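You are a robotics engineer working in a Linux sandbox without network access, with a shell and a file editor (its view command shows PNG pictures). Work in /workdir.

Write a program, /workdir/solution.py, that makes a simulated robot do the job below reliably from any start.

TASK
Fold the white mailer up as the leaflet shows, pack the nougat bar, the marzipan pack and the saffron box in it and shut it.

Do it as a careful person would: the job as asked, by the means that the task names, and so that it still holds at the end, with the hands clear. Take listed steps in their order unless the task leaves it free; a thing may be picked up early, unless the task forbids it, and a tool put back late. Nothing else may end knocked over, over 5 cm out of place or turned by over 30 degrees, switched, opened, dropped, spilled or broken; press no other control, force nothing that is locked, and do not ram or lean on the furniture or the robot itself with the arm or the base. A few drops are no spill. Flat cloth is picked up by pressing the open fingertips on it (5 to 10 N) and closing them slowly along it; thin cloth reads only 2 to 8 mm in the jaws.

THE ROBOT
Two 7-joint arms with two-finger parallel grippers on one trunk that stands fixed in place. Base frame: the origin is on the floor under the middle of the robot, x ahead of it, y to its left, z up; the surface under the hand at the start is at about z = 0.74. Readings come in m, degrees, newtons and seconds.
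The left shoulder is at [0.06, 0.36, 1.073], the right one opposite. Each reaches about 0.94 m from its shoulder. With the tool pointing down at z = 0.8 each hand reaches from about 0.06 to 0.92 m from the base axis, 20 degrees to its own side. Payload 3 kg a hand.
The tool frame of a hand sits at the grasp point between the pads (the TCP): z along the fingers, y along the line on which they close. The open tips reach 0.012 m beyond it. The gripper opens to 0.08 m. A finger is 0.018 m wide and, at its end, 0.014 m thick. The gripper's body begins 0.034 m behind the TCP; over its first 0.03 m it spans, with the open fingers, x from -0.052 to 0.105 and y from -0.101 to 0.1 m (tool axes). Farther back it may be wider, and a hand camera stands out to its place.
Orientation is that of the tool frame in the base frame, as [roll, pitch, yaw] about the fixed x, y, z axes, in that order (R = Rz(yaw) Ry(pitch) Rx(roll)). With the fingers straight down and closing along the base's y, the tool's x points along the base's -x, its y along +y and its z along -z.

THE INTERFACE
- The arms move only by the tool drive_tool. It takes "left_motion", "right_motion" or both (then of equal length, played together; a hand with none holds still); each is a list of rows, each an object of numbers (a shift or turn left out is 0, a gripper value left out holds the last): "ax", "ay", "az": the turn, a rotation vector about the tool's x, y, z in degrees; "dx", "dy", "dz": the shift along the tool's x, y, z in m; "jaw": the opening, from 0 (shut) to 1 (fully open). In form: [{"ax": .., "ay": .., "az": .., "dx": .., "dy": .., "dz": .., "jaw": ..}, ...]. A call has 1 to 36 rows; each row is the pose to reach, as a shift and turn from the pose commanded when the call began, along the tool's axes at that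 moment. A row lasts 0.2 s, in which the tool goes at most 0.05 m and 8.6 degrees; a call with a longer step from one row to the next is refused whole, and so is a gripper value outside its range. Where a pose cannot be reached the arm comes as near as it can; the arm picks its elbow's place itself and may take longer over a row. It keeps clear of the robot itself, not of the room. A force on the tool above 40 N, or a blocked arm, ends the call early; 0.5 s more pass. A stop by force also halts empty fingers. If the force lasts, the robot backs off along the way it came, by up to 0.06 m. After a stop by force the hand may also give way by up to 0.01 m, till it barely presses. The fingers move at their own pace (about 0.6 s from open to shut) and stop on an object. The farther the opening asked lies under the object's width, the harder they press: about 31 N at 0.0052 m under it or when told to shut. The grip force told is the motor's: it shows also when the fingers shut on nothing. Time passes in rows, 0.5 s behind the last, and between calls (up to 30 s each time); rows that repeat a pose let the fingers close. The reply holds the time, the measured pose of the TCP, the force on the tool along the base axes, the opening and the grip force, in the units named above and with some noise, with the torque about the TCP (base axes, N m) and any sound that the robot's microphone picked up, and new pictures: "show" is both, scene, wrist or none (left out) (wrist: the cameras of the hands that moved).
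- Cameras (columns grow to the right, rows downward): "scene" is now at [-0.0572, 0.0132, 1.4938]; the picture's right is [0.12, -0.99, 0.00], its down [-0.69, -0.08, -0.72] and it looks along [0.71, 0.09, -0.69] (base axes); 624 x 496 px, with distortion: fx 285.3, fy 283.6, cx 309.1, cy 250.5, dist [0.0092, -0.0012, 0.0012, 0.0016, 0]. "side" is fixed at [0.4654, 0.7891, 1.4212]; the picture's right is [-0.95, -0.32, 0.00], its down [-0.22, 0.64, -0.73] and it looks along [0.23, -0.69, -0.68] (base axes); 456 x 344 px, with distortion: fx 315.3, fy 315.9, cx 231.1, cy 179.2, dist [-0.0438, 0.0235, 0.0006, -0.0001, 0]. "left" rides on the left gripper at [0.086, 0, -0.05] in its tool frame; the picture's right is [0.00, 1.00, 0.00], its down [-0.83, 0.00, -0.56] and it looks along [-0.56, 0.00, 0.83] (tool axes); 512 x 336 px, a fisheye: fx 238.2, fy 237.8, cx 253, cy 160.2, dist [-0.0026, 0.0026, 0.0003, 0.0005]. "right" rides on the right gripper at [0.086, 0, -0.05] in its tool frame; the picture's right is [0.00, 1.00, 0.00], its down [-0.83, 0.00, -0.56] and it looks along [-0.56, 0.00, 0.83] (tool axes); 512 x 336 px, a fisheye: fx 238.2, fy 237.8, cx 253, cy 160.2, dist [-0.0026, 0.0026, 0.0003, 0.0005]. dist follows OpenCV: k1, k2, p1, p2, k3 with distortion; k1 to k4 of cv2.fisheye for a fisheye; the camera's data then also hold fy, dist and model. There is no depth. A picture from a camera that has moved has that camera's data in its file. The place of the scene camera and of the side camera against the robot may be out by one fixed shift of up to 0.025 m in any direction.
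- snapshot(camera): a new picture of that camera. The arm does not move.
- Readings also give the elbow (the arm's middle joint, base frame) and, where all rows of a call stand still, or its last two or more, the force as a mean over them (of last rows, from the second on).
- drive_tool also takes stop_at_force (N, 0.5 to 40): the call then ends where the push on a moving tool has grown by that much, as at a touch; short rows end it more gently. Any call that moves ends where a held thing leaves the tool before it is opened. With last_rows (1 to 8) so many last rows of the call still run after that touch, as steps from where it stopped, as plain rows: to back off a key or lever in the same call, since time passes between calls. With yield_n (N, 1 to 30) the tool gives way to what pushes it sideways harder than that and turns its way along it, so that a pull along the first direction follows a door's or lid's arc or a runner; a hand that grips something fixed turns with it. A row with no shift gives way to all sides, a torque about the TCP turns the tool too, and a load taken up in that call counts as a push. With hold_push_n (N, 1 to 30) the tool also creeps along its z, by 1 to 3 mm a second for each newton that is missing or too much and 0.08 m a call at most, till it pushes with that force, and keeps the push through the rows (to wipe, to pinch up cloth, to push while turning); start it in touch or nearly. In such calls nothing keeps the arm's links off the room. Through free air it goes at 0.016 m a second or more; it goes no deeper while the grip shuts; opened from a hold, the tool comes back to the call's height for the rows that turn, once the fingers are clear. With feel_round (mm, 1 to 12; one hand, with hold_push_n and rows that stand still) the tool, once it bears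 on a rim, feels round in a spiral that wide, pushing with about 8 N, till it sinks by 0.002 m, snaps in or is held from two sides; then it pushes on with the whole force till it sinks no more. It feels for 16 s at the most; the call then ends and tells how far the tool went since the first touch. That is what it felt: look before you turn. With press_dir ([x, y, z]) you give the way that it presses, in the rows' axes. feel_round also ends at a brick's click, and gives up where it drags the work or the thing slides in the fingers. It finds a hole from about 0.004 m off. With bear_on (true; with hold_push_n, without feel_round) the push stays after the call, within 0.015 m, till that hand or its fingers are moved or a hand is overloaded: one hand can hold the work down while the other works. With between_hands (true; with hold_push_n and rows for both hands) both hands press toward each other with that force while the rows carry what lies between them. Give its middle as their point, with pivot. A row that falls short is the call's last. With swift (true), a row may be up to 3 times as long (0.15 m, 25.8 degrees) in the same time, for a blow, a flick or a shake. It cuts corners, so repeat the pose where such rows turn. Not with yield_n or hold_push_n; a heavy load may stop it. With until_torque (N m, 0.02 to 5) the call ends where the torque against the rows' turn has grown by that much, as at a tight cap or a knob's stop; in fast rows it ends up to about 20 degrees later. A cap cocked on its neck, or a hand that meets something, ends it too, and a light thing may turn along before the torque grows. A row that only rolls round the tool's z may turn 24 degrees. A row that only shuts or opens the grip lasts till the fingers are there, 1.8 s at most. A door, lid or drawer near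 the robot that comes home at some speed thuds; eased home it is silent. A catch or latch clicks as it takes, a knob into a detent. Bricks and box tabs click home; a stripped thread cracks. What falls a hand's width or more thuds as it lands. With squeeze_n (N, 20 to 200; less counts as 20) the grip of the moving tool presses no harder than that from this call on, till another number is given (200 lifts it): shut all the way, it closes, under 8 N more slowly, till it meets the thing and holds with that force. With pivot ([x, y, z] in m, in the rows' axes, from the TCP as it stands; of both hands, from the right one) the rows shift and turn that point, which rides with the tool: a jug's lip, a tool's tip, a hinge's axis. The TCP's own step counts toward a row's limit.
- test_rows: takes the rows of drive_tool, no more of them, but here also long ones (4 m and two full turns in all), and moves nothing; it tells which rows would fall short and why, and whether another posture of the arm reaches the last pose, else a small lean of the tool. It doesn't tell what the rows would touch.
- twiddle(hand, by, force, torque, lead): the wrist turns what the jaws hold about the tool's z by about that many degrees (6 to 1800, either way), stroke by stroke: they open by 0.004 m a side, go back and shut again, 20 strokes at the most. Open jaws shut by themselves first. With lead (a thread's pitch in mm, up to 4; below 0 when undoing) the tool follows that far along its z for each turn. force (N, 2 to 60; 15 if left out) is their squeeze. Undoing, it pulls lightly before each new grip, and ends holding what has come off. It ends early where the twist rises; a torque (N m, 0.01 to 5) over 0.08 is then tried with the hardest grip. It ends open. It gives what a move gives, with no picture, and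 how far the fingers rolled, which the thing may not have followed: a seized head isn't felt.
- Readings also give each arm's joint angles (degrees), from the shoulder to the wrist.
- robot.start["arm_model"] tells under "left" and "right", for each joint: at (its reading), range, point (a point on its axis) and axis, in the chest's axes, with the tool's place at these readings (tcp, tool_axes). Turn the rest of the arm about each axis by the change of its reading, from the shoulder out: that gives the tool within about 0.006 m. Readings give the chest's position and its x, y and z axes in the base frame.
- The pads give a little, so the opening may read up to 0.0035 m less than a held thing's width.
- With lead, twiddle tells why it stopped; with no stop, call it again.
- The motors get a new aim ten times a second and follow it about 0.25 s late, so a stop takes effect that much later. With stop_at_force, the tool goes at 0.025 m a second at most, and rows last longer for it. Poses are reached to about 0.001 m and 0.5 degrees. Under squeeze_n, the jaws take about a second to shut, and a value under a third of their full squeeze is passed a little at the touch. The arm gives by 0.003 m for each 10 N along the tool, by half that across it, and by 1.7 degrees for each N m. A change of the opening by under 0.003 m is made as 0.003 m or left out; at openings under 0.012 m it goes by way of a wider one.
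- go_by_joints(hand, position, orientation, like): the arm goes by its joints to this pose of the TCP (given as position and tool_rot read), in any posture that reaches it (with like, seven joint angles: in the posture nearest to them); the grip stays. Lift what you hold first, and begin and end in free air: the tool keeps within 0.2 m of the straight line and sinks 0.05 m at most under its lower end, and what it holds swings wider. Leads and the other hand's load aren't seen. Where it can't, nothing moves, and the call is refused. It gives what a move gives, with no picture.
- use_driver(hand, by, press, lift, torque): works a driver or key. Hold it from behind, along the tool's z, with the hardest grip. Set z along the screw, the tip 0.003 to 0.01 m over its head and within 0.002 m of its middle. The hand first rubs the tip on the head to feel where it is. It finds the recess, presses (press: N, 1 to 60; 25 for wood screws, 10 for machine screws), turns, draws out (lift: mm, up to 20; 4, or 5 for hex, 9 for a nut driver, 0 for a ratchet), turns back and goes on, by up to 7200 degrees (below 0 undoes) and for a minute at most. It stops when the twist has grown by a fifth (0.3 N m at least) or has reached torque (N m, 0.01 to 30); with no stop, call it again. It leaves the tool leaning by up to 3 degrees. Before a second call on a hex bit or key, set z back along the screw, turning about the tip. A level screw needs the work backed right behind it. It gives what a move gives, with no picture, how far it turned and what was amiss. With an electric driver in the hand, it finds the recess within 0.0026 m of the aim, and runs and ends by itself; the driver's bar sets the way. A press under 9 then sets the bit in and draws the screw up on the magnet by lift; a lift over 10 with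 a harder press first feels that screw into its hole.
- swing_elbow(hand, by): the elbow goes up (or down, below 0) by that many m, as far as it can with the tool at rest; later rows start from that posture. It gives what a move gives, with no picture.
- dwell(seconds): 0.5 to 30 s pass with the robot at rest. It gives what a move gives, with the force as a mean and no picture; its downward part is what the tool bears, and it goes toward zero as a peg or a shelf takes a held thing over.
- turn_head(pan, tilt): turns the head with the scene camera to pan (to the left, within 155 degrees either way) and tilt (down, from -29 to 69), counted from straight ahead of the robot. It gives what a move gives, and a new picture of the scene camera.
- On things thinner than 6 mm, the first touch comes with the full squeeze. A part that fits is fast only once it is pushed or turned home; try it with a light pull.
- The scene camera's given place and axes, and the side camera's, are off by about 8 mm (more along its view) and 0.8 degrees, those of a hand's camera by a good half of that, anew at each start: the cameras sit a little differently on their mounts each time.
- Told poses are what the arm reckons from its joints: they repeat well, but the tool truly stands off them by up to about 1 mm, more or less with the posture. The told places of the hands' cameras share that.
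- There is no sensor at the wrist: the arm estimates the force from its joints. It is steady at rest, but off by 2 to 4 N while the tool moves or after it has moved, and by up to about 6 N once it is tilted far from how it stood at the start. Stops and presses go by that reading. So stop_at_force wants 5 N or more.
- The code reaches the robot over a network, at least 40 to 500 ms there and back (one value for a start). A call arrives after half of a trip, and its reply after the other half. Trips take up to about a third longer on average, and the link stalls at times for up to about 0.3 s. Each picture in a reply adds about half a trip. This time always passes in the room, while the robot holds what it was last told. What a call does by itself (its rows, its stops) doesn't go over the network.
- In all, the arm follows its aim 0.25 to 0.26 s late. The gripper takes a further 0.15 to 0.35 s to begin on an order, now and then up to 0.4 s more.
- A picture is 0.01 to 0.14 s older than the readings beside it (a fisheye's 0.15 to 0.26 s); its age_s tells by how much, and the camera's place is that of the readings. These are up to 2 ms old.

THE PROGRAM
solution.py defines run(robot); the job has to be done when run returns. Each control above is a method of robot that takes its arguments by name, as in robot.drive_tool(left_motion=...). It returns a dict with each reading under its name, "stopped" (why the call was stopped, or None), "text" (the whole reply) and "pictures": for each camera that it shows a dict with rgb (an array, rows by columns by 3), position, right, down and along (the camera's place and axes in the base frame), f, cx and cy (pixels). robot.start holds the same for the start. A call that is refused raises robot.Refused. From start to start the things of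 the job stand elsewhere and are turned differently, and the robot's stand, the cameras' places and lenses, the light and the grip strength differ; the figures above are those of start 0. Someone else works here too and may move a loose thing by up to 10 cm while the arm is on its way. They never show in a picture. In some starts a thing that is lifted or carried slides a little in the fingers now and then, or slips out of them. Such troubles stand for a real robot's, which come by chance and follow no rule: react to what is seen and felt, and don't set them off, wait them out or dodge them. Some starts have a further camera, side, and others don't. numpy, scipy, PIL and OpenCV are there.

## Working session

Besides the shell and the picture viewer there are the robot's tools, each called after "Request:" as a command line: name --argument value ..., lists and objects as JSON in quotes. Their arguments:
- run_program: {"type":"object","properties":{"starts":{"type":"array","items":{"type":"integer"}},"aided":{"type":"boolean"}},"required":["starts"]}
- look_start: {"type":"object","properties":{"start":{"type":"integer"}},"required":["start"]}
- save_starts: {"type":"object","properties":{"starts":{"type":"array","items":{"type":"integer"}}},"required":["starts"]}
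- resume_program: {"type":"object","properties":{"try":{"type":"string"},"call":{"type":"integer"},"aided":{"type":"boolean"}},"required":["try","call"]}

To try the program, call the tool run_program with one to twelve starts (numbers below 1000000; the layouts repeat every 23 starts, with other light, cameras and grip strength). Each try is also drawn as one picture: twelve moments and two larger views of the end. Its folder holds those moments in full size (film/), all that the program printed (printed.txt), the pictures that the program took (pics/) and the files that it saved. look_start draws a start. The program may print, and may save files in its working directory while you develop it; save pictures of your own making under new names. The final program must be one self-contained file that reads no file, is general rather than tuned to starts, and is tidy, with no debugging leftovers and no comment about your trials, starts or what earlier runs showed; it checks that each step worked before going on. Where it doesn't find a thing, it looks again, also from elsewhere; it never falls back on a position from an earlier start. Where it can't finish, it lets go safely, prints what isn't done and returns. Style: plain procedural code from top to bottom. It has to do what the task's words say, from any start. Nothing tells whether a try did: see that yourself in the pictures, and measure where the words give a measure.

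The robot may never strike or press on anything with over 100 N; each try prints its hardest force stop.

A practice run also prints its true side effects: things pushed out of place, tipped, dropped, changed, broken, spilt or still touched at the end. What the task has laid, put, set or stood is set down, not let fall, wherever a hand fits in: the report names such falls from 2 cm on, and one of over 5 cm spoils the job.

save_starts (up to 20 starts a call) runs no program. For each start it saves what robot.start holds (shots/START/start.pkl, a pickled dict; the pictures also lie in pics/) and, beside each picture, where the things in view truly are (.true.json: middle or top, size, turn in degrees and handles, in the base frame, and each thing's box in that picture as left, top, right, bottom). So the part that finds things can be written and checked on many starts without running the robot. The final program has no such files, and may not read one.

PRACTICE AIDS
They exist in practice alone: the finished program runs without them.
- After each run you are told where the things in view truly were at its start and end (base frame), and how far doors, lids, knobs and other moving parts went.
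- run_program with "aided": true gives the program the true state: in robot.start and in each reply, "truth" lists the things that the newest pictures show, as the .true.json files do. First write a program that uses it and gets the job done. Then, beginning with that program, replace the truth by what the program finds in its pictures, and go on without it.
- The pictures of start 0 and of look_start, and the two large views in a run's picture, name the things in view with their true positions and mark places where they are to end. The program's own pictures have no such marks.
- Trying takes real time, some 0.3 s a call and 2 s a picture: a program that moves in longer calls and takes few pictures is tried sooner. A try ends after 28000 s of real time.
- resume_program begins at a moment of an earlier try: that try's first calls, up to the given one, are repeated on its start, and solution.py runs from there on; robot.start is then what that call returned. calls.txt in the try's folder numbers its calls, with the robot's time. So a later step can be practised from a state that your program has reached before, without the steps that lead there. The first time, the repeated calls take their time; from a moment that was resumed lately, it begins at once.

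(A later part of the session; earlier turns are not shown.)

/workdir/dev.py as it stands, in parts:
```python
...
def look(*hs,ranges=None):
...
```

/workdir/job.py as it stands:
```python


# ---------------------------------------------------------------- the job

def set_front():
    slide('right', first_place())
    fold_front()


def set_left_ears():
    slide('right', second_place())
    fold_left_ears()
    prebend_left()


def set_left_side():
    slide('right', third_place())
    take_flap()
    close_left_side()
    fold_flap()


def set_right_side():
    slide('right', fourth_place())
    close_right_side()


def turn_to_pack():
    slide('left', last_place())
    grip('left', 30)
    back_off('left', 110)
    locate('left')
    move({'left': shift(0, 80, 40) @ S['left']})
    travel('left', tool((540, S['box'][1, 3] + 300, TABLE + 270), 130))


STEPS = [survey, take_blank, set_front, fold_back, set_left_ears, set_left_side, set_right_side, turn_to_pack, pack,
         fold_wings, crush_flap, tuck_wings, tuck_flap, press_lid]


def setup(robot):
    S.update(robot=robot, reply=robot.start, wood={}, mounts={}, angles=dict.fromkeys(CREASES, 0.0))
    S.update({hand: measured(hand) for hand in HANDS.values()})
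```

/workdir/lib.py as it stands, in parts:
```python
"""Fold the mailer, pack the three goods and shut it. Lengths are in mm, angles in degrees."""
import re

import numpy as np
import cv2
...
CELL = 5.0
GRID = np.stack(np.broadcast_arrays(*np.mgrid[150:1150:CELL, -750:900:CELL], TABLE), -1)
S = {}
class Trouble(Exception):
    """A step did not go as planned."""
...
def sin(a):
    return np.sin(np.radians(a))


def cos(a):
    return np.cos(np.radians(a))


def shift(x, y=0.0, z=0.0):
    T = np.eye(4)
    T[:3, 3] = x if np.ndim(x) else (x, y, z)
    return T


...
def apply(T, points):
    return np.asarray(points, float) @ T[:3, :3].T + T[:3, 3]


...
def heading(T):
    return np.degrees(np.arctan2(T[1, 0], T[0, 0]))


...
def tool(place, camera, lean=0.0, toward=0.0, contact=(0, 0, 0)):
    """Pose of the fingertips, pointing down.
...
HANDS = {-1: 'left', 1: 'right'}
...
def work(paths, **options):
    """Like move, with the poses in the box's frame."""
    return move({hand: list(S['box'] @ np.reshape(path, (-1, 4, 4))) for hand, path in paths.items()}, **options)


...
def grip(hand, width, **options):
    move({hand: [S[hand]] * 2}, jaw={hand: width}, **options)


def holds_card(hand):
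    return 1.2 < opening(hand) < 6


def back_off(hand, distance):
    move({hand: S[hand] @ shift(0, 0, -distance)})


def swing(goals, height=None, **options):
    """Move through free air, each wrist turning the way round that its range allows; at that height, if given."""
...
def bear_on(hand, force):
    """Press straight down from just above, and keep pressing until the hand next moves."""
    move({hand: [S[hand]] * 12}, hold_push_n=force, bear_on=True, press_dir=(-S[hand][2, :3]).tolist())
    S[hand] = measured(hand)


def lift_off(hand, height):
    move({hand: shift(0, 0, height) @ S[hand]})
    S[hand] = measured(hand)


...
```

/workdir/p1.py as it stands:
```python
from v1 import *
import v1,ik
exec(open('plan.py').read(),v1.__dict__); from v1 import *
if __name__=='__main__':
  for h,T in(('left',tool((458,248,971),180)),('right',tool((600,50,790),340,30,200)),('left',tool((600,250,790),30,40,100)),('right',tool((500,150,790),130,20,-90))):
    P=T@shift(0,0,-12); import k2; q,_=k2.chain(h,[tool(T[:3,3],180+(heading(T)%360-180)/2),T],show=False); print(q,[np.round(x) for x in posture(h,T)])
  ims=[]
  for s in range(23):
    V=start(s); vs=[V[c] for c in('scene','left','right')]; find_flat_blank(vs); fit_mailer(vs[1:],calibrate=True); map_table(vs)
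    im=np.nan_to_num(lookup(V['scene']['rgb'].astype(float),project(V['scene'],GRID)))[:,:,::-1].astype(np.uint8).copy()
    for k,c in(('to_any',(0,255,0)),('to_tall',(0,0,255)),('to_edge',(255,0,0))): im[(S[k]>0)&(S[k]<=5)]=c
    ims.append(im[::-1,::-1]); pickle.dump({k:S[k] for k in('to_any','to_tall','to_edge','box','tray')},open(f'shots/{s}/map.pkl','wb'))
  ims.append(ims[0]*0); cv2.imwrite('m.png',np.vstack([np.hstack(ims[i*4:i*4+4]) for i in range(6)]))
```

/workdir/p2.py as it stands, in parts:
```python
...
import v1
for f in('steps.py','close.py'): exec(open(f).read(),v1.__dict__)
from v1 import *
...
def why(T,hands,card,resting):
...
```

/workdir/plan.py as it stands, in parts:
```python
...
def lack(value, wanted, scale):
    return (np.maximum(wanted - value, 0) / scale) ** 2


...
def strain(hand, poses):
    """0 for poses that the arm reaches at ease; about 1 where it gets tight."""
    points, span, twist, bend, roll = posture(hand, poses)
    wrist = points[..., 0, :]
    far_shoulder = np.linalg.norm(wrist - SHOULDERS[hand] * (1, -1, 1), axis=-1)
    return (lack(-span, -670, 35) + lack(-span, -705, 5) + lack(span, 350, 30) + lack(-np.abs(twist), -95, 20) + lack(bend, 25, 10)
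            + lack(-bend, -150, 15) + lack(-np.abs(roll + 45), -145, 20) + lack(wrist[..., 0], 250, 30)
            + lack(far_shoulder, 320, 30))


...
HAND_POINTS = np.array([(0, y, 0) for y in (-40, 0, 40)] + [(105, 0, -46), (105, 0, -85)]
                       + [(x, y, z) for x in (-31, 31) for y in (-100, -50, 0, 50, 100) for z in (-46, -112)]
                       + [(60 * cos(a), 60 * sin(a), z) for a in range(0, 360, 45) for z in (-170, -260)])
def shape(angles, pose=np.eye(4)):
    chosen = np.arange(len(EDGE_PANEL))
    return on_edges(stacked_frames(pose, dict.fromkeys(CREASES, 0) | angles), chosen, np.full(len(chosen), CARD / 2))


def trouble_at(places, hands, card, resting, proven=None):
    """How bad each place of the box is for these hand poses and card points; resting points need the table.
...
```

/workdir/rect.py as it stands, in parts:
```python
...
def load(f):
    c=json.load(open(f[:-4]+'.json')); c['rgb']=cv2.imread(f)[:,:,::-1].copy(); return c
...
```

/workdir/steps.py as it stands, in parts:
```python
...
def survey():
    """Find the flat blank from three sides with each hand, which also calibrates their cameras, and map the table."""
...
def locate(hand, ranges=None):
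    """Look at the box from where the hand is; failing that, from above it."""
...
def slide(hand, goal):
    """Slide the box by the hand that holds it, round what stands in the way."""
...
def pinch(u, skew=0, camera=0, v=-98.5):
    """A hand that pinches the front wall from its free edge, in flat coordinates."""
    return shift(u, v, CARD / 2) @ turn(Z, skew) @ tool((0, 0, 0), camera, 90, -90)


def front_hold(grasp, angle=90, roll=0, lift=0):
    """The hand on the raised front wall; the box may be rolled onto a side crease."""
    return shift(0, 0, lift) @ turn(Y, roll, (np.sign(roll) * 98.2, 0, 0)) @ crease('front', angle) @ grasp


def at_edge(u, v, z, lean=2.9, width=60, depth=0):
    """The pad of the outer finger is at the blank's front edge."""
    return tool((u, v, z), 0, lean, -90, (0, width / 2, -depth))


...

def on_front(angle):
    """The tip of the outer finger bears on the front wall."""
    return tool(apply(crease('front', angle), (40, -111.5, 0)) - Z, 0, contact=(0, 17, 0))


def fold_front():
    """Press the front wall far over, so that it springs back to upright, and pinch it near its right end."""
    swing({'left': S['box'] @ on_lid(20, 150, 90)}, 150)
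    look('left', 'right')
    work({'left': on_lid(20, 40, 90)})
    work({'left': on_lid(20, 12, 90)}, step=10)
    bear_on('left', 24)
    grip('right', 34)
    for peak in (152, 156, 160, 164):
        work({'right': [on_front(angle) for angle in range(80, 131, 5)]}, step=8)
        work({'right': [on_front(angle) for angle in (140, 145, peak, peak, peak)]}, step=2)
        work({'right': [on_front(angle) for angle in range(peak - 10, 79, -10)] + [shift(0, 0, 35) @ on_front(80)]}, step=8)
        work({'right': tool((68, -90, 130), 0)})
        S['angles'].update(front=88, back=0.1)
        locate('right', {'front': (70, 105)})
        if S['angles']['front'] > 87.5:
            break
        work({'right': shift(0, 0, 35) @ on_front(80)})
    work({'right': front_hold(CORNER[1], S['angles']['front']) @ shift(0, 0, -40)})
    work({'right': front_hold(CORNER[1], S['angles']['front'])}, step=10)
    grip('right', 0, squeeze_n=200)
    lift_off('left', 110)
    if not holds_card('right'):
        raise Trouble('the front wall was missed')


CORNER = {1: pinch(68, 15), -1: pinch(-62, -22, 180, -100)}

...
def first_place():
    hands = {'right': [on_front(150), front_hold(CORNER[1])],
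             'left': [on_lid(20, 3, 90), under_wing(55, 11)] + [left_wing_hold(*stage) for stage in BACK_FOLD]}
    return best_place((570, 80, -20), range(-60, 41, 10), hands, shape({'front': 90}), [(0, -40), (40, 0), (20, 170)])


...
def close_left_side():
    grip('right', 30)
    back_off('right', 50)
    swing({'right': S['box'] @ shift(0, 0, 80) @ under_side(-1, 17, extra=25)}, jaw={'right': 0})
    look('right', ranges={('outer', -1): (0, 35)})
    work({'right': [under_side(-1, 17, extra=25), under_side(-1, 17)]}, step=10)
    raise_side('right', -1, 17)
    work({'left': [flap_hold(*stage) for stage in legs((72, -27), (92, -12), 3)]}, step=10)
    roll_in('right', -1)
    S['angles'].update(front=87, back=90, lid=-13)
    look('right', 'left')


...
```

```bash
cd /workdir; python3 - <<'E'
s=open('steps.py').read()
a=s.index('def at_edge'); b=s.index('def on_front')
new='''def at_edge(side, u, v, z, lean=2.9, width=60, depth=0):
    """The pad of the outer finger is at the blank's front edge."""
    return tool((u, v, z), 90 - 90 * side, lean, -90, (0, side * width / 2, -depth))


def on_lid(u, lean, toward):
    """Shut fingers on the lid. A hand that leans far has its camera on top."""
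    return tool((u, 170, 3), toward + 180 * (lean > 20), lean, toward)


def above(pose, height):
    return shift(0, 0, height) @ pose


def plan_scoop():
    """How far to push the blank back first, which hand takes its edge and where, and how the other holds the lid."""
    pushes = np.arange(0, 121, 30)
    places = np.array([S['box'] @ shift(0, push) for push in pushes])
    to_push = (pushes > 0) * (1 + trouble_at(places, {}, shape({}), [(0, 0)])) + pushes / 100
    options = []
    for side, u, lean, toward in product(HANDS, (-70, -40, 40, 70), (18, 35), (0, 25, 50, 90)):
        holder = on_lid(np.clip(u, -40, 40), lean, 90 + side * toward)
        hands = {HANDS[-side]: [holder],
                 HANDS[side]: [at_edge(side, u, -150, 0), at_edge(side, u, -135, 9.5, 30, 80), at_edge(side, u, -78, 104),
                               at_edge(side, u, -51, 138, 38, 0, 20), front_hold(pinch(u, 0, 90 - 90 * side), 55)]}
        costs = trouble_at(places, hands, np.zeros((1, 3)), [(u, -135), (u, 170)]) + to_push
        options.append((costs.min() + (side < 0) + (abs(u) + lean) / 300, pushes[costs.argmin()], side, u, holder))
    return min(options, key=lambda option: option[0])[1:]


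def push_blank(side, distance):
    """Push the flat blank toward its lid, with the finger's pad beside the notch."""
    hand = HANDS[side]
    work({hand: [at_edge(side, 17, -131, 60), at_edge(side, 17, -131, 8)]})
    work({hand: at_edge(side, 17, -131, 1.3)}, step=4)
    work({hand: at_edge(side, 17, distance - 123.5, 1.3)}, step=6)
    work({hand: at_edge(side, 17, distance - 130, 1.3)}, step=4)
    work({hand: at_edge(side, 17, distance - 133, 120)})
    S['box'] = S['box'] @ shift(0, distance)


def scoop(side, u, holder):
    """With the lid held down, lift the front edge by the pad, then go under it and pinch it."""
    def edge(*values):
        return at_edge(side, u, *values)

    def arc(angle, push=7.5):
        radius = 180 - push - 2 * (angle / 37) ** 2
        return edge(56.5 - radius * cos(angle), radius * sin(angle))

    hand, other = HANDS[side], HANDS[-side]
    work({hand: edge(-133, 10), other: above(holder, 37)})
    work({hand: [edge(-133, -0.3), edge(-121.5, -0.3)], other: above(holder, 9)}, step=3.5)
    bear_on(other, 16)
    work({hand: [edge(-121.5, -2.5), edge(-116, -2.5)]}, step=1.5)
    work({hand: [arc(angle) for angle in np.r_[np.arange(-0.3, 10, 0.7), np.arange(11, 39, 1.3)]]})
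    work({hand: [arc(38, -12), edge(-150, 90)]})
    work({hand: edge(-135, 40, 30, 80)}, jaw={hand: 80})
    work({hand: edge(-135, 9.5, 30, 80)}, step=10)
    if not work({hand: edge(-106, 9.5, 30, 80)}, stop_at_force=6):
        work({hand: edge(-51, 138, 38, 0, 20)}, step=8)
        grip(hand, 0, squeeze_n=40)
    lift_off(other, 110)
    return holds_card(hand)


def take_blank():
    """End with the front wall upright in a hand; gives that hand's side."""
    for _ in range(6):
        push, side, u, holder = plan_scoop()
        hand, other, expected = HANDS[side], HANDS[-side], S['box']
        swing({other: expected @ above(holder, 170), hand: expected @ at_edge(side, u, -133, 130)}, jaw={other: 0, hand: 60})
        if not look(hand, other):
            survey()
        elif np.linalg.norm(S['box'][:2, 3] - expected[:2, 3]) > 15:
            continue
        elif push:
            push_blank(side, push)
        elif scoop(side, u, holder):
            grasp = pinch(u, 0, 90 - 90 * side)
            work({hand: front_hold(grasp, 55, lift=15)}, step=15)
            work({hand: [front_hold(grasp, angle, lift=-1) for angle in range(55, 91, 5)]}, step=5)
            S['angles'].update(front=90, back=9)
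            S['side'] = side
            return
        else:
            lift_off(hand, 60)
    raise Trouble('the front wall could not be picked up')


'''
s=s[:a]+new+s[b:]
s=s.replace("S['box'] @ on_lid(20, 150, 90)","S['box'] @ above(LID_HOLD, 150)").replace("on_lid(20, 40, 90)","above(LID_HOLD, 37)").replace("on_lid(20, 12, 90)","above(LID_HOLD, 9)").replace("on_lid(20, 3, 90)","LID_HOLD")
s=s.replace("CORNER = {1:","LID_HOLD = on_lid(20, 18, 90)\nCORNER = {1:")
open('steps.py','w').write(s)
s=open('lib.py').read(); s=s.replace("import re\n","import re\nfrom itertools import product\n"); open('lib.py','w').write(s)
E
cat > k5.py <<'E'
from p2 import *
import builtins
def mymin(o,key=None):
    o=sorted(o,key=key); L.extend(o); return o[0]
for s in range(23):
    S.update(pickle.load(open(f'shots/{s}/map.pkl','rb'))); L=[]; v1.min=mymin; t=time.time(); plan_scoop(); t=time.time()-t; del v1.min
    def d(o):
        c,push,side,u,H=o; n=-H[:3,2]
        hands={HANDS[-side]:[H],HANDS[side]:[at_edge(side,u,-150,0),at_edge(side,u,-135,9.5,30,80),at_edge(side,u,-78,104),at_edge(side,u,-51,138,38,0,20),front_hold(pinch(u,0,90-90*side),55)]}
        return 'c%.1f push%d side%d u%d lean%.0f az%.0f '%(c,push,side,u,np.degrees(np.arccos(n[2])),np.degrees(np.arctan2(n[1],n[0])))+why(S['box']@shift(0,push),hands,np.zeros((1,3)),[(u,-135),(u,170)])
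    print(s,S['box'][:2,3].round(),round(heading(S['box'])),d(L[0]), '|| R: '+d([o for o in L if o[2]==1][0]) if L[0][2]<0 else '')
print(t)
E
python3 k5.py
```

```text
0 [636. 211.] -9 c0.4 push0 side1 u-40 lean18 az90 gap175 
1 [526. 140.] -85 c0.9 push0 side1 u70 lean35 az180 gap169 
2 [589. 190.] -89 c1.2 push0 side1 u70 lean35 az180 gap157 
3 [566. 280.] -123 c8.8 push0 side-1 u40 lean18 az0 l0:7.6(sp312 tw-82 be1 ro-202 x418 f700) gap175 || R: c17.3 push0 side1 u40 lean18 az90 r4:1.2(sp707 tw-37 be71 ro25 x351 f317) gap95
4 [636. 170.] -25 c1.1 push0 side1 u70 lean18 az90 r1:0.8(sp584 tw63 be16 ro-178 x530 f612) gap175 
5 [528.  48.] -57 c4.7 push0 side1 u-70 lean18 az90 r4:4.4(sp491 tw-125 be10 ro47 x392 f516) gap175 
6 [550. 253.] -98 c4.5 push0 side1 u70 lean35 az140 tall-10 gap137 
7 [664. 184.] -13 c0.5 push0 side1 u-40 lean18 az90 gap175 
8 [541. 173.] -1 c1.4 push0 side1 u-40 lean18 az90 r4:1.2(sp522 tw84 be24 ro-212 x425 f517) gap175 
9 [598. 162.] 40 c2.0 push0 side1 u-40 lean35 az180 r4:1.5(sp650 tw40 be61 ro-214 x619 f692) gap175 
10 [673. 215.] -47 c9.3 push0 side1 u-70 lean18 az115 r4:8.6(sp589 tw-140 be6 ro56 x550 f546) gap171 
11 [578. -43.] 39 c2.7 push0 side1 u70 lean35 az180 r4:2.4(sp656 tw35 be67 ro-221 x681 f818) gap175 
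12 [616. 200.] -2 c0.7 push0 side1 u-70 lean18 az90 gap175 
13 [681. 231.] 11 c0.4 push0 side1 u-70 lean18 az90 gap175 
14 [574. 235.] 24 c0.9 push0 side1 u-40 lean35 az90 gap175 
15 [528. 216.] -63 c1.2 push0 side1 u-70 lean35 az90 tall18 r1:0.8(sp557 tw-72 be16 ro9 x357 f402) gap171 
16 [501.  42.] -124 c9.3 push0 side1 u70 lean35 az180 gap117 
17 [503. 310.] -67 c0.7 push0 side1 u-40 lean35 az115 gap171 
18 [578. 262.] -57 c1.8 push0 side1 u-70 lean35 az115 tall25 r4:1.4(sp605 tw-76 be13 ro5 x418 f435) gap171 
19 [615.  30.] 8 c1.0 push0 side1 u70 lean18 az90 r4:0.7(sp617 tw51 be46 ro-206 x631 f768) gap175 
20 [593. 121.] -61 c3.2 push0 side1 u-70 lean35 az140 tall21 r1:2.8(sp525 tw-100 be8 ro24 x440 f515) gap175 
21 [517. 234.] -87 c1.4 push0 side1 u70 lean35 az140 tall-7 gap175 
22 [567. 259.] -80 c1.3 push0 side1 u70 lean35 az180 gap158 
0.17715167999267578
```

```bash
cd /workdir; cat > k6.py <<'E'
from p2 import *
def mymin(o,key=None):
    o=sorted(o,key=key); L.extend(o); return o[0]
ims=[]
for s in map(int,sys.argv[1:]):
    S.update(pickle.load(open(f'shots/{s}/map.pkl','rb'))); L=[]; v1.min=mymin; plan_scoop(); del v1.min
    for sd in(1,-1):
        c,push,side,u,H=[o for o in L if o[2]==sd][0]; n=-H[:3,2]
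        hands={HANDS[-side]:[H],HANDS[side]:[at_edge(side,u,-150,0),at_edge(side,u,-135,9.5,30,80),at_edge(side,u,-78,104),at_edge(side,u,-51,138,38,0,20),front_hold(pinch(u,0,90-90*side),55)]}
        T=S['box']@shift(0,push)
        print(s,'c%.1f push%d side%d u%d lean%.0f az%.0f '%(c,push,side,u,np.degrees(np.arccos(n[2])),np.degrees(np.arctan2(n[1],n[0])))+why(T,hands,np.zeros((1,3)),[(u,-135),(u,170)]))
    im=np.full(GRID.shape[:2]+(3,),200,np.uint8); im[S['to_edge']<0]=90; im[S['to_any']<0]=(0,160,0); im[S['to_tall']<0]=(0,0,160)
    for pts,c in [(shape({}),(255,255,255))]+[(apply(H,HAND_POINTS),(255,0,0) if h=='left' else (0,140,255)) for h,ps in hands.items() for H in ps]:
        i,j=np.clip(((apply(T,pts)-GRID[0,0])/CELL).round().astype(int)[:,:2],0,(199,329)).T; im[i,j]=c
    ims.append(np.vstack([cv2.resize(im[180:0:-1,300:60:-1],None,fx=1.5,fy=1.5,interpolation=0),cv2.resize(cv2.imread(f'shots/{s}/pics/000_scene.png')[60:400,100:550],(360,270))]))
cv2.imwrite('m.png',np.hstack(ims))
E
python3 k6.py 3 16 6 21
```

```text
3 c17.3 push0 side1 u40 lean18 az90 r4:1.2(sp707 tw-37 be71 ro25 x351 f317) gap95
3 c8.8 push0 side-1 u40 lean18 az0 l0:7.6(sp312 tw-82 be1 ro-202 x418 f700) gap175
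16 c9.3 push0 side1 u70 lean35 az180 gap117
16 c12.1 push0 side-1 u70 lean18 az90 l4:10.8(sp417 tw157 be14 ro76 x359 f535) gap175
6 c4.5 push0 side1 u70 lean35 az140 tall-10 gap137
6 c12.1 push0 side-1 u70 lean35 az-0 r0:1.8(sp709 tw42 be37 ro105 x610 f648) l4:9.0(sp380 tw153 be18 ro76 x408 f682) gap175
21 c1.4 push0 side1 u70 lean35 az140 tall-7 gap175
21 c10.8 push0 side-1 u70 lean35 az-0 r0:3.1(sp711 tw42 be45 ro97 x610 f644) l0:6.1(sp321 tw43 be2 ro-14 x365 f682) gap164
```

View /workdir/m.png

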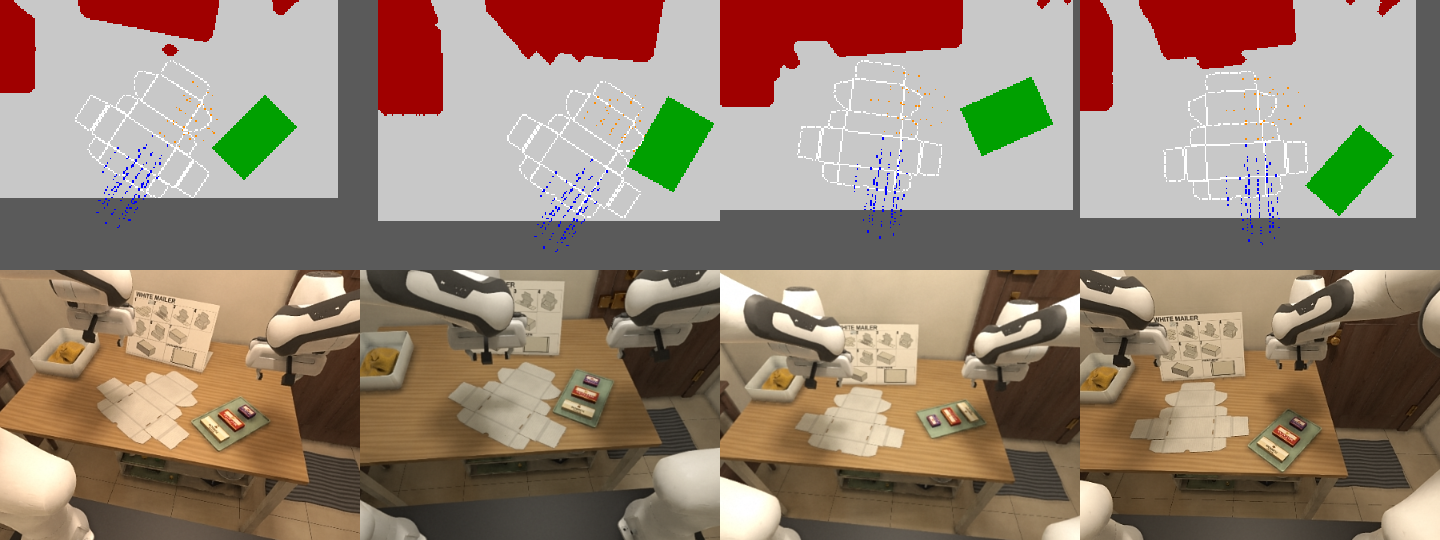

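```bash
cd /workdir; python3 - <<'E'
s=open('plan.py').read()
s=s.replace('''axis=-1)
    return lack(gaps.min((3, 4)), 175, 20)''','''axis=-1).min((3, 4))
    return lack(gaps, 175, 20) + lack(gaps, 150, 4)''')
open('plan.py','w').write(s)
s=open('job.py').read()
s=s.replace('''    slide('right', first_place())
    fold_front()''','''    slide(HANDS[S['side']], first_place())
    if S['side'] < 0:
        pinch_front('right', CORNER[1])
        let_go('left', 100)
    fold_front()''')
open('job.py','w').write(s)
s=open('steps.py').read()
s=s.replace('''    work({'right': front_hold(CORNER[1], S['angles']['front']) @ shift(0, 0, -40)})
    work({'right': front_hold(CORNER[1], S['angles']['front'])}, step=10)
    grip('right', 0, squeeze_n=200)
    lift_off('left', 110)
    if not holds_card('right'):
        raise Trouble('the front wall was missed')
''','''    pinch_front('right', CORNER[1])
    lift_off('left', 110)
''')
s=s.replace('''def on_front(angle):''','''def pinch_front(hand, grasp):
    hold = front_hold(grasp, S['angles']['front'])
    swing({hand: S['box'] @ hold @ shift(0, 0, -45)}, 125, jaw={hand: 34})
    work({hand: hold}, step=10)
    grip(hand, 0, squeeze_n=200)
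    if not holds_card(hand):
        raise Trouble('the front wall was missed')


def let_go(hand, distance):
    grip(hand, 30)
    back_off(hand, distance)


def on_front(angle):''')
s=s.replace('''    grip('right', 30)
    back_off('right', 100)
    locate('right', {'lid': (-80, -20)})
    work({'right': [shift(0, 0, 30) @ front_hold(CORNER[-1], 88) @ shift(0, 0, -50), front_hold(CORNER[-1], 88) @ shift(0, 0, -40)]})
    work({'right': front_hold(CORNER[-1], 88)}, step=10)
    grip('right', 0)
    if not holds_card('right'):
        raise Trouble('the front wall was missed')
''','''    let_go('right', 100)
    locate('right', {'lid': (-80, -20)})
    pinch_front('right', CORNER[-1])
''')
import re
s=re.sub(r"grip\('(\w+)', 30\)\n    back_off\('\1', (\d+)\)",r"let_go('\1', \2)",s)
open('steps.py','w').write(s)
s=open('job.py').read()
s=re.sub(r"grip\('(\w+)', 30\)\n    back_off\('\1', (\d+)\)",r"let_go('\1', \2)",s)
open('job.py','w').write(s)
E
grep -c let_go steps.py job.py; ./mk "last='fold_back',verbose=('scoop','fold_front')"
```

```text
steps.py:6
job.py:2
```

Request:
run_program --starts '[25]' --aided true

```text
start 25: the program ran to its end; ended at 157 s after 151 calls; force stops 0; side effects: parcel front is still touched; picture: runs/086_start25/film.png
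truly, at the start (base frame, m): white mailer middle [0.589, 0.194, 0.741], turned -89.0 degrees; nougat bar middle [0.673, -0.262, 0.754], turned -85.0 degrees; white mailer inside top [0.593, 0.194, 0.743], turned -89.0 degrees; marzipan pack middle [0.588, -0.269, 0.755], turned -85.0 degrees; saffron box middle [0.503, -0.277, 0.754], turned -85.0 degrees; white mailer front wall middle [0.5, 0.192, 0.741], turned to 0.0 degrees (shut 90.0, open 0.0); white mailer left front ear middle [0.498, 0.313, 0.741], turned to -0.0 degrees (shut 90.0, open 0.0); white mailer left outer wall middle [0.587, 0.326, 0.741], turned to -0.0 degrees (shut 90.0, open 0.0); white mailer left wall top middle [0.586, 0.363, 0.741], turned to 0.0 degrees (shut 90.0, open 0.0); white mailer back wall middle [0.68, 0.196, 0.741], turned to -0.0 degrees (shut 90.0, open 0.0); white mailer right front ear middle [0.503, 0.072, 0.741], turned to -0.0 degrees (shut 90.0, open 0.0); white mailer left back ear middle [0.676, 0.316, 0.741], turned to 0.0 degrees (shut 90.0, open 0.0); white mailer right outer wall middle [0.592, 0.062, 0.741], turned to -0.0 degrees (shut 90.0, open 0.0); white mailer left inner wall middle [0.585, 0.399, 0.741], turned to 0.0 degrees (shut 90.0, open 0.0); white mailer right back ear middle [0.681, 0.076, 0.741], turned to 0.0 degrees (shut 90.0, open 0.0); white mailer right wall top middle [0.593, 0.026, 0.741], turned to 0.0 degrees (shut 90.0, open 0.0)
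truly, at the end (base frame, m): white mailer middle [0.642, 0.086, 0.745], turned -29.0 degrees; nougat bar middle [0.673, -0.262, 0.754], turned -85.0 degrees; white mailer inside top [0.644, 0.09, 0.746], turned -29.0 degrees; marzipan pack middle [0.588, -0.269, 0.755], turned -85.0 degrees; saffron box middle [0.503, -0.277, 0.754], turned -85.0 degrees; white mailer right front ear middle [0.715, -0.027, 0.78], turned to -15.7 degrees (shut 90.0, open 0.0); white mailer front wall middle [0.614, 0.037, 0.781], turned to 86.5 degrees (shut 90.0, open 0.0); white mailer right outer wall middle [0.757, 0.022, 0.745], turned to 0.1 degrees (shut 90.0, open 0.0); white mailer right wall top middle [0.789, 0.004, 0.745], turned to 1.2 degrees (shut 90.0, open 0.0); white mailer left lid wing middle [0.62, 0.277, 0.803], turned to 1.1 degrees (shut 90.0, open 0.0); white mailer right back ear middle [0.785, 0.096, 0.765], turned to 0.9 degrees (shut 90.0, open 0.0); white mailer right inner wall middle [0.821, -0.013, 0.746], turned to 1.2 degrees (shut 90.0, open 0.0); white mailer back wall middle [0.68, 0.156, 0.766], turned to 50.5 degrees (shut 90.0, open 0.0); white mailer left front ear middle [0.507, 0.089, 0.78], turned to -15.7 degrees (shut 90.0, open 0.0); white mailer left back ear middle [0.575, 0.213, 0.765], turned to 0.1 degrees (shut 90.0, open 0.0); white mailer tuck flap middle [0.758, 0.295, 0.821], turned to 1.1 degrees (shut 90.0, open 0.0)
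truly, parts that move: white mailer front wall turns from 90 (shut) to 0 (open) degrees: 0 at the start, 0 to 151.4 on the way, 86.5 at the end; white mailer left front ear turns from 90 (shut) to 0 (open) degrees: -0 at the start, -35.1 to -0 on the way, -15.7 at the end; white mailer left outer wall turns from 90 (shut) to 0 (open) degrees: -0 at the start, -0 to -0 on the way, -0 at the end; white mailer left wall top turns from 90 (shut) to 0 (open) degrees: 0 at the start, 0 to 0 on the way, 0 at the end; white mailer back wall turns from 90 (shut) to 0 (open) degrees: -0 at the start, -0 to 85.4 on the way, 50.5 at the end; white mailer right front ear turns from 90 (shut) to 0 (open) degrees: -0 at the start, -35.1 to -0 on the way, -15.7 at the end; white mailer left back ear turns from 90 (shut) to 0 (open) degrees: 0 at the start, 0 to 0.4 on the way, 0.1 at the end; white mailer right outer wall turns from 90 (shut) to 0 (open) degrees: -0 at the start, -0 to 6 on the way, 0.1 at the end
```

```bash
cd /workdir; cut -c1-170 runs/086*/log.txt | grep -v '^\['
```

```text
9 survey [590 194] -89 err [-0.1 -0.5] -0.1 [ 1.6  0.6  0.6  0.2 -0.1  0.3] [ 3.5  0.4  1.5 -0.4 -0.1 -0.2]
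9 plan (np.int64(0), 1, 70, array([[  0.8,  -0. ,   0.6,  40. ],
       [ -0. ,  -1. ,  -0. , 170. ],
       [  0.6,   0. ,  -0.8,   3. ],
       [  0. ,   0. ,   0. ,   1. ]]))
13 take_blank ok 263/293 was [0 0] -0 err [-0.8  1.6] -0.1    
16   . l[ 40 171  40] F[2 1 1] w0 r[  69 -103   12] F[1 1 0] w60 box [ 1 -2  0] [0 0 0] | 
19   . l[ 40 170  12] F[1 1 1] w0 r[ 69 -92   3] F[ 0 -2  3] w60 box [0 1 0] [0 0 0] | 
22   . l[ 40 171   8] F[ 1 -2 16] w0 r[ 69 -92   3] F[ 0 -1  2] w60 box [1 2 0] [0 0 0] | 
25   . l[ 40 172   9] F[ 2  0 16] w0 r[ 68 -90   2] F[  4 -10   8] w61 box [0 3 0] [0 0 0] | 
29   . l[ 40 174   9] F[ 2  6 15] w0 r[ 68 -52 109] F[  3 -11   6] w61 box [ 0 12 31] [-32   0   0] | FW=13 BW=31
32   . l[ 40 174   9] F[ 2  5 15] w0 r[  70 -120   91] F[1 1 0] w60 box [0 4 7] [-7  0  0] | BW=6
35   . l[ 40 174   9] F[ 2  5 15] w0 r[  69 -101   60] F[ 1  0 -2] w80 box [0 4 7] [-7  0  0] | BW=6
38   . l[ 40 174   9] F[ 2  4 16] w0 r[  69 -101   30] F[ 0 -1 -1] w80 box [0 4 7] [-7  0  0] | BW=6
41   . l[ 40 174   9] F[ 2  5 16] w0 r[ 69 -71  30] F[ 0 -1  0] w80 box [0 4 9] [-8  0  0] | BW=8
44   . l[ 40 174   9] F[ 2  5 16] w0 r[ 70 -39 122] F[ 1  0 -2] w80 box [ 0 14 45] [-34   0   0] | FW=2 BW=22 L=12
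47   . l[ 40 174   9] F[ 2  5 16] w0 r[ 69 -39 122] F[ 0  0 -2] w3 box [ 0 21 57] [-44   0   0] | FW=8 BW=28 L=15
50   . l[ 40 171 109] F[ 3 -1  1] w0 r[ 69 -39 122] F[ 1 -1 -1] w3 box [ 0 24 59] [-41   0   0] | FW=10 BW=27 L=10 TF=2
52 slide [630  80] -30
56   . l[ 21 170 153] F[1 0 1] w0 r[ 70 -55  43] F[2 1 2] w3 box [1 2 4] [-4  0  0] | FW=84 BW=10 L=2
59 fold_front ok 171/238 was [-1 -2] -0 err [ 0.2 -1.1] -0.1 tilt [-4  0]  FW=84(+4) BW=10(-4) 
62   . l[ 20 170  40] F[ 2 -1  0] w0 r[ 68 -56  43] F[1 1 1] w3 box [0 1 4] [-4  0  0] | FW=84 BW=10 L=2
65   . l[ 20 170  12] F[ 0 -1  3] w0 r[ 68 -56  43] F[0 1 2] w3 box [0 1 4] [-5  0  0] | FW=84 BW=7
68   . l[ 20 170   6] F[-10  -6  23] w0 r[ 68 -56  43] F[2 2 2] w3 box [0 1 5] [-5  0  0] | FW=84 BW=5
71   . l[ 20 171   6] F[-10  -6  24] w0 r[ 68 -56  42] F[2 0 0] w34 box [ 0  2 10] [-10   0   0] | FW=56 BW=10
74   . l[ 22 174   6] F[-5  1 22] w0 r[42 -9 44] F[  1 -16   6] w36 box [ 2  7 16] [-15   0   0] | FW=136 BW=15
77   . l[ 22 177   6] F[-4  6 25] w0 r[43  4 29] F[  2 -19   8] w36 box [4 9 3] [-3  0  1] | FW=145 BW=3 lFE=-17 rFE=-17
80   . l[ 22 177   6] F[-4  6 25] w0 r[ 40 -49  89] F[1 1 0] w34 box [4 9 6] [-6  0  1] | FW=81 BW=6 lFE=-4 rFE=-4
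83   . l[ 22 177   6] F[ 0  5 24] w0 r[ 68 -88 129] F[0 1 0] w34 box [4 9 6] [-6  0  1] | FW=81 BW=6 rFE=-4
85 fold_front ok 75/95 was [-4 -9] -1 err [-1.7 -0.4] 0.0 tilt [-6  0]  FW=81 BW=6(-7) rFE=-4(+3) 
88   . l[ 22 169   6] F[-3  5 24] w0 r[ 40 -49  90] F[0 0 0] w34 box [2 0 6] [-6  0  0] | FW=81 BW=6 rFE=-4
91   . l[ 22 169   6] F[-3  6 23] w0 r[40 -4 44] F[ 0 -5  2] w35 box [ 2  1 10] [-10   0   0] | FW=138 BW=10 lFE=-4 rFE=-4
94   . l[ 22 171   6] F[-3  9 25] w0 r[43  5 26] F[  1 -23  10] w38 box [4 3 0] [0 0 1] | FW=149 lFE=-27 rFE=-27
97   . l[ 22 171   6] F[-3  8 24] w0 r[ 40 -49  89] F[1 1 0] w35 box [4 2 5] [-5  0  1] | FW=86 BW=5 lFE=-10 rFE=-10
100   . l[ 22 171   6] F[-4  9 24] w0 r[ 68 -88 130] F[ 1  1 -1] w35 box [4 2 5] [-5  0  1] | FW=86 BW=5 rFE=-10
102 fold_front ok 97/123 was [-4 -2] -1 err [-1.  -0.4] 0.0 tilt [-5  0]  FW=86(-7) BW=5(-6) rFE=-10(+9) 
105   . l[ 21 169   6] F[-2  8 24] w0 r[ 40 -49  89] F[1 1 0] w35 box [1 0 5] [-5  0  0] | FW=86 BW=5 rFE=-10
108   . l[ 21 168   6] F[-2  8 24] w0 r[40 -4 44] F[ 2 -3  2] w35 box [1 1 7] [-8  0  0] | FW=136 BW=8 lFE=-10 rFE=-10
111   . l[ 21 169   6] F[-1 10 22] w0 r[43  6 26] F[  0 -25  16] w37 box [2 1 0] [0 0 0] | FW=151 lFE=-35 rFE=-35
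114   . l[ 21 168   6] F[ 0  8 24] w0 r[ 40 -49  89] F[1 0 0] w34 box [2 0 4] [-4  0  0] | FW=88 BW=4 rFE=-16
117   . l[ 21 168   6] F[-2  8 24] w0 r[ 67 -88 129] F[1 0 0] w34 box [2 0 4] [-4  0  0] | FW=88 BW=4 rFE=-16
119 fold_front ok 99/123 was [-2  0] -0 err [-1.6 -0.8] -0.1 tilt [-4  0]  FW=88(-9) BW=4(-4) rFE=-16(+14) 
119    HELPED
122   . l[ 20 168   6] F[-2  7 25] w0 r[ 80 -57  86] F[1 2 0] w34 box [0 0 4] [-4  0  0] | FW=88 BW=4 rFE=-16
125   . l[ 20 168   6] F[-1  7 24] w0 r[ 68 -58  43] F[1 0 0] w34 box [0 0 4] [-4  0  0] | FW=88 BW=4 rFE=-16
128   . l[ 20 168   6] F[-1  7 24] w0 r[ 68 -58  44] F[1 1 1] w3 box [0 0 4] [-4  0  0] | FW=84 BW=4 rFE=-16
131   . l[ 17 159 102] F[ 1 -1  2] w0 r[ 69 -58  43] F[1 1 0] w3 box [1 0 3] [-3  0  0] | FW=84 BW=4 rFE=-16
135 fold_back ok 220/264 was [-1  0] 0 err [-0.5  0.4] -0.5 tilt [-3  0]  FW=84(+3) BW=4(-4) lFE=-16(+16) 
148 fold_back ok 58/100 was [0 1] 0 err [-4.2  1.6] -1.1 tilt [-3  0]  FW=87 BW=50 lFE=-16(+16) rO=0(+4) 
148    HELPED
148 END
151 end l[-196  222  137] F[-1 -2  3] w30 r[ 68 -57  43] F[2 2 0] w3 box [0 0 3] [-3  0  0] | FW=86 BW=50 lFE=-16 rFE=-16
```

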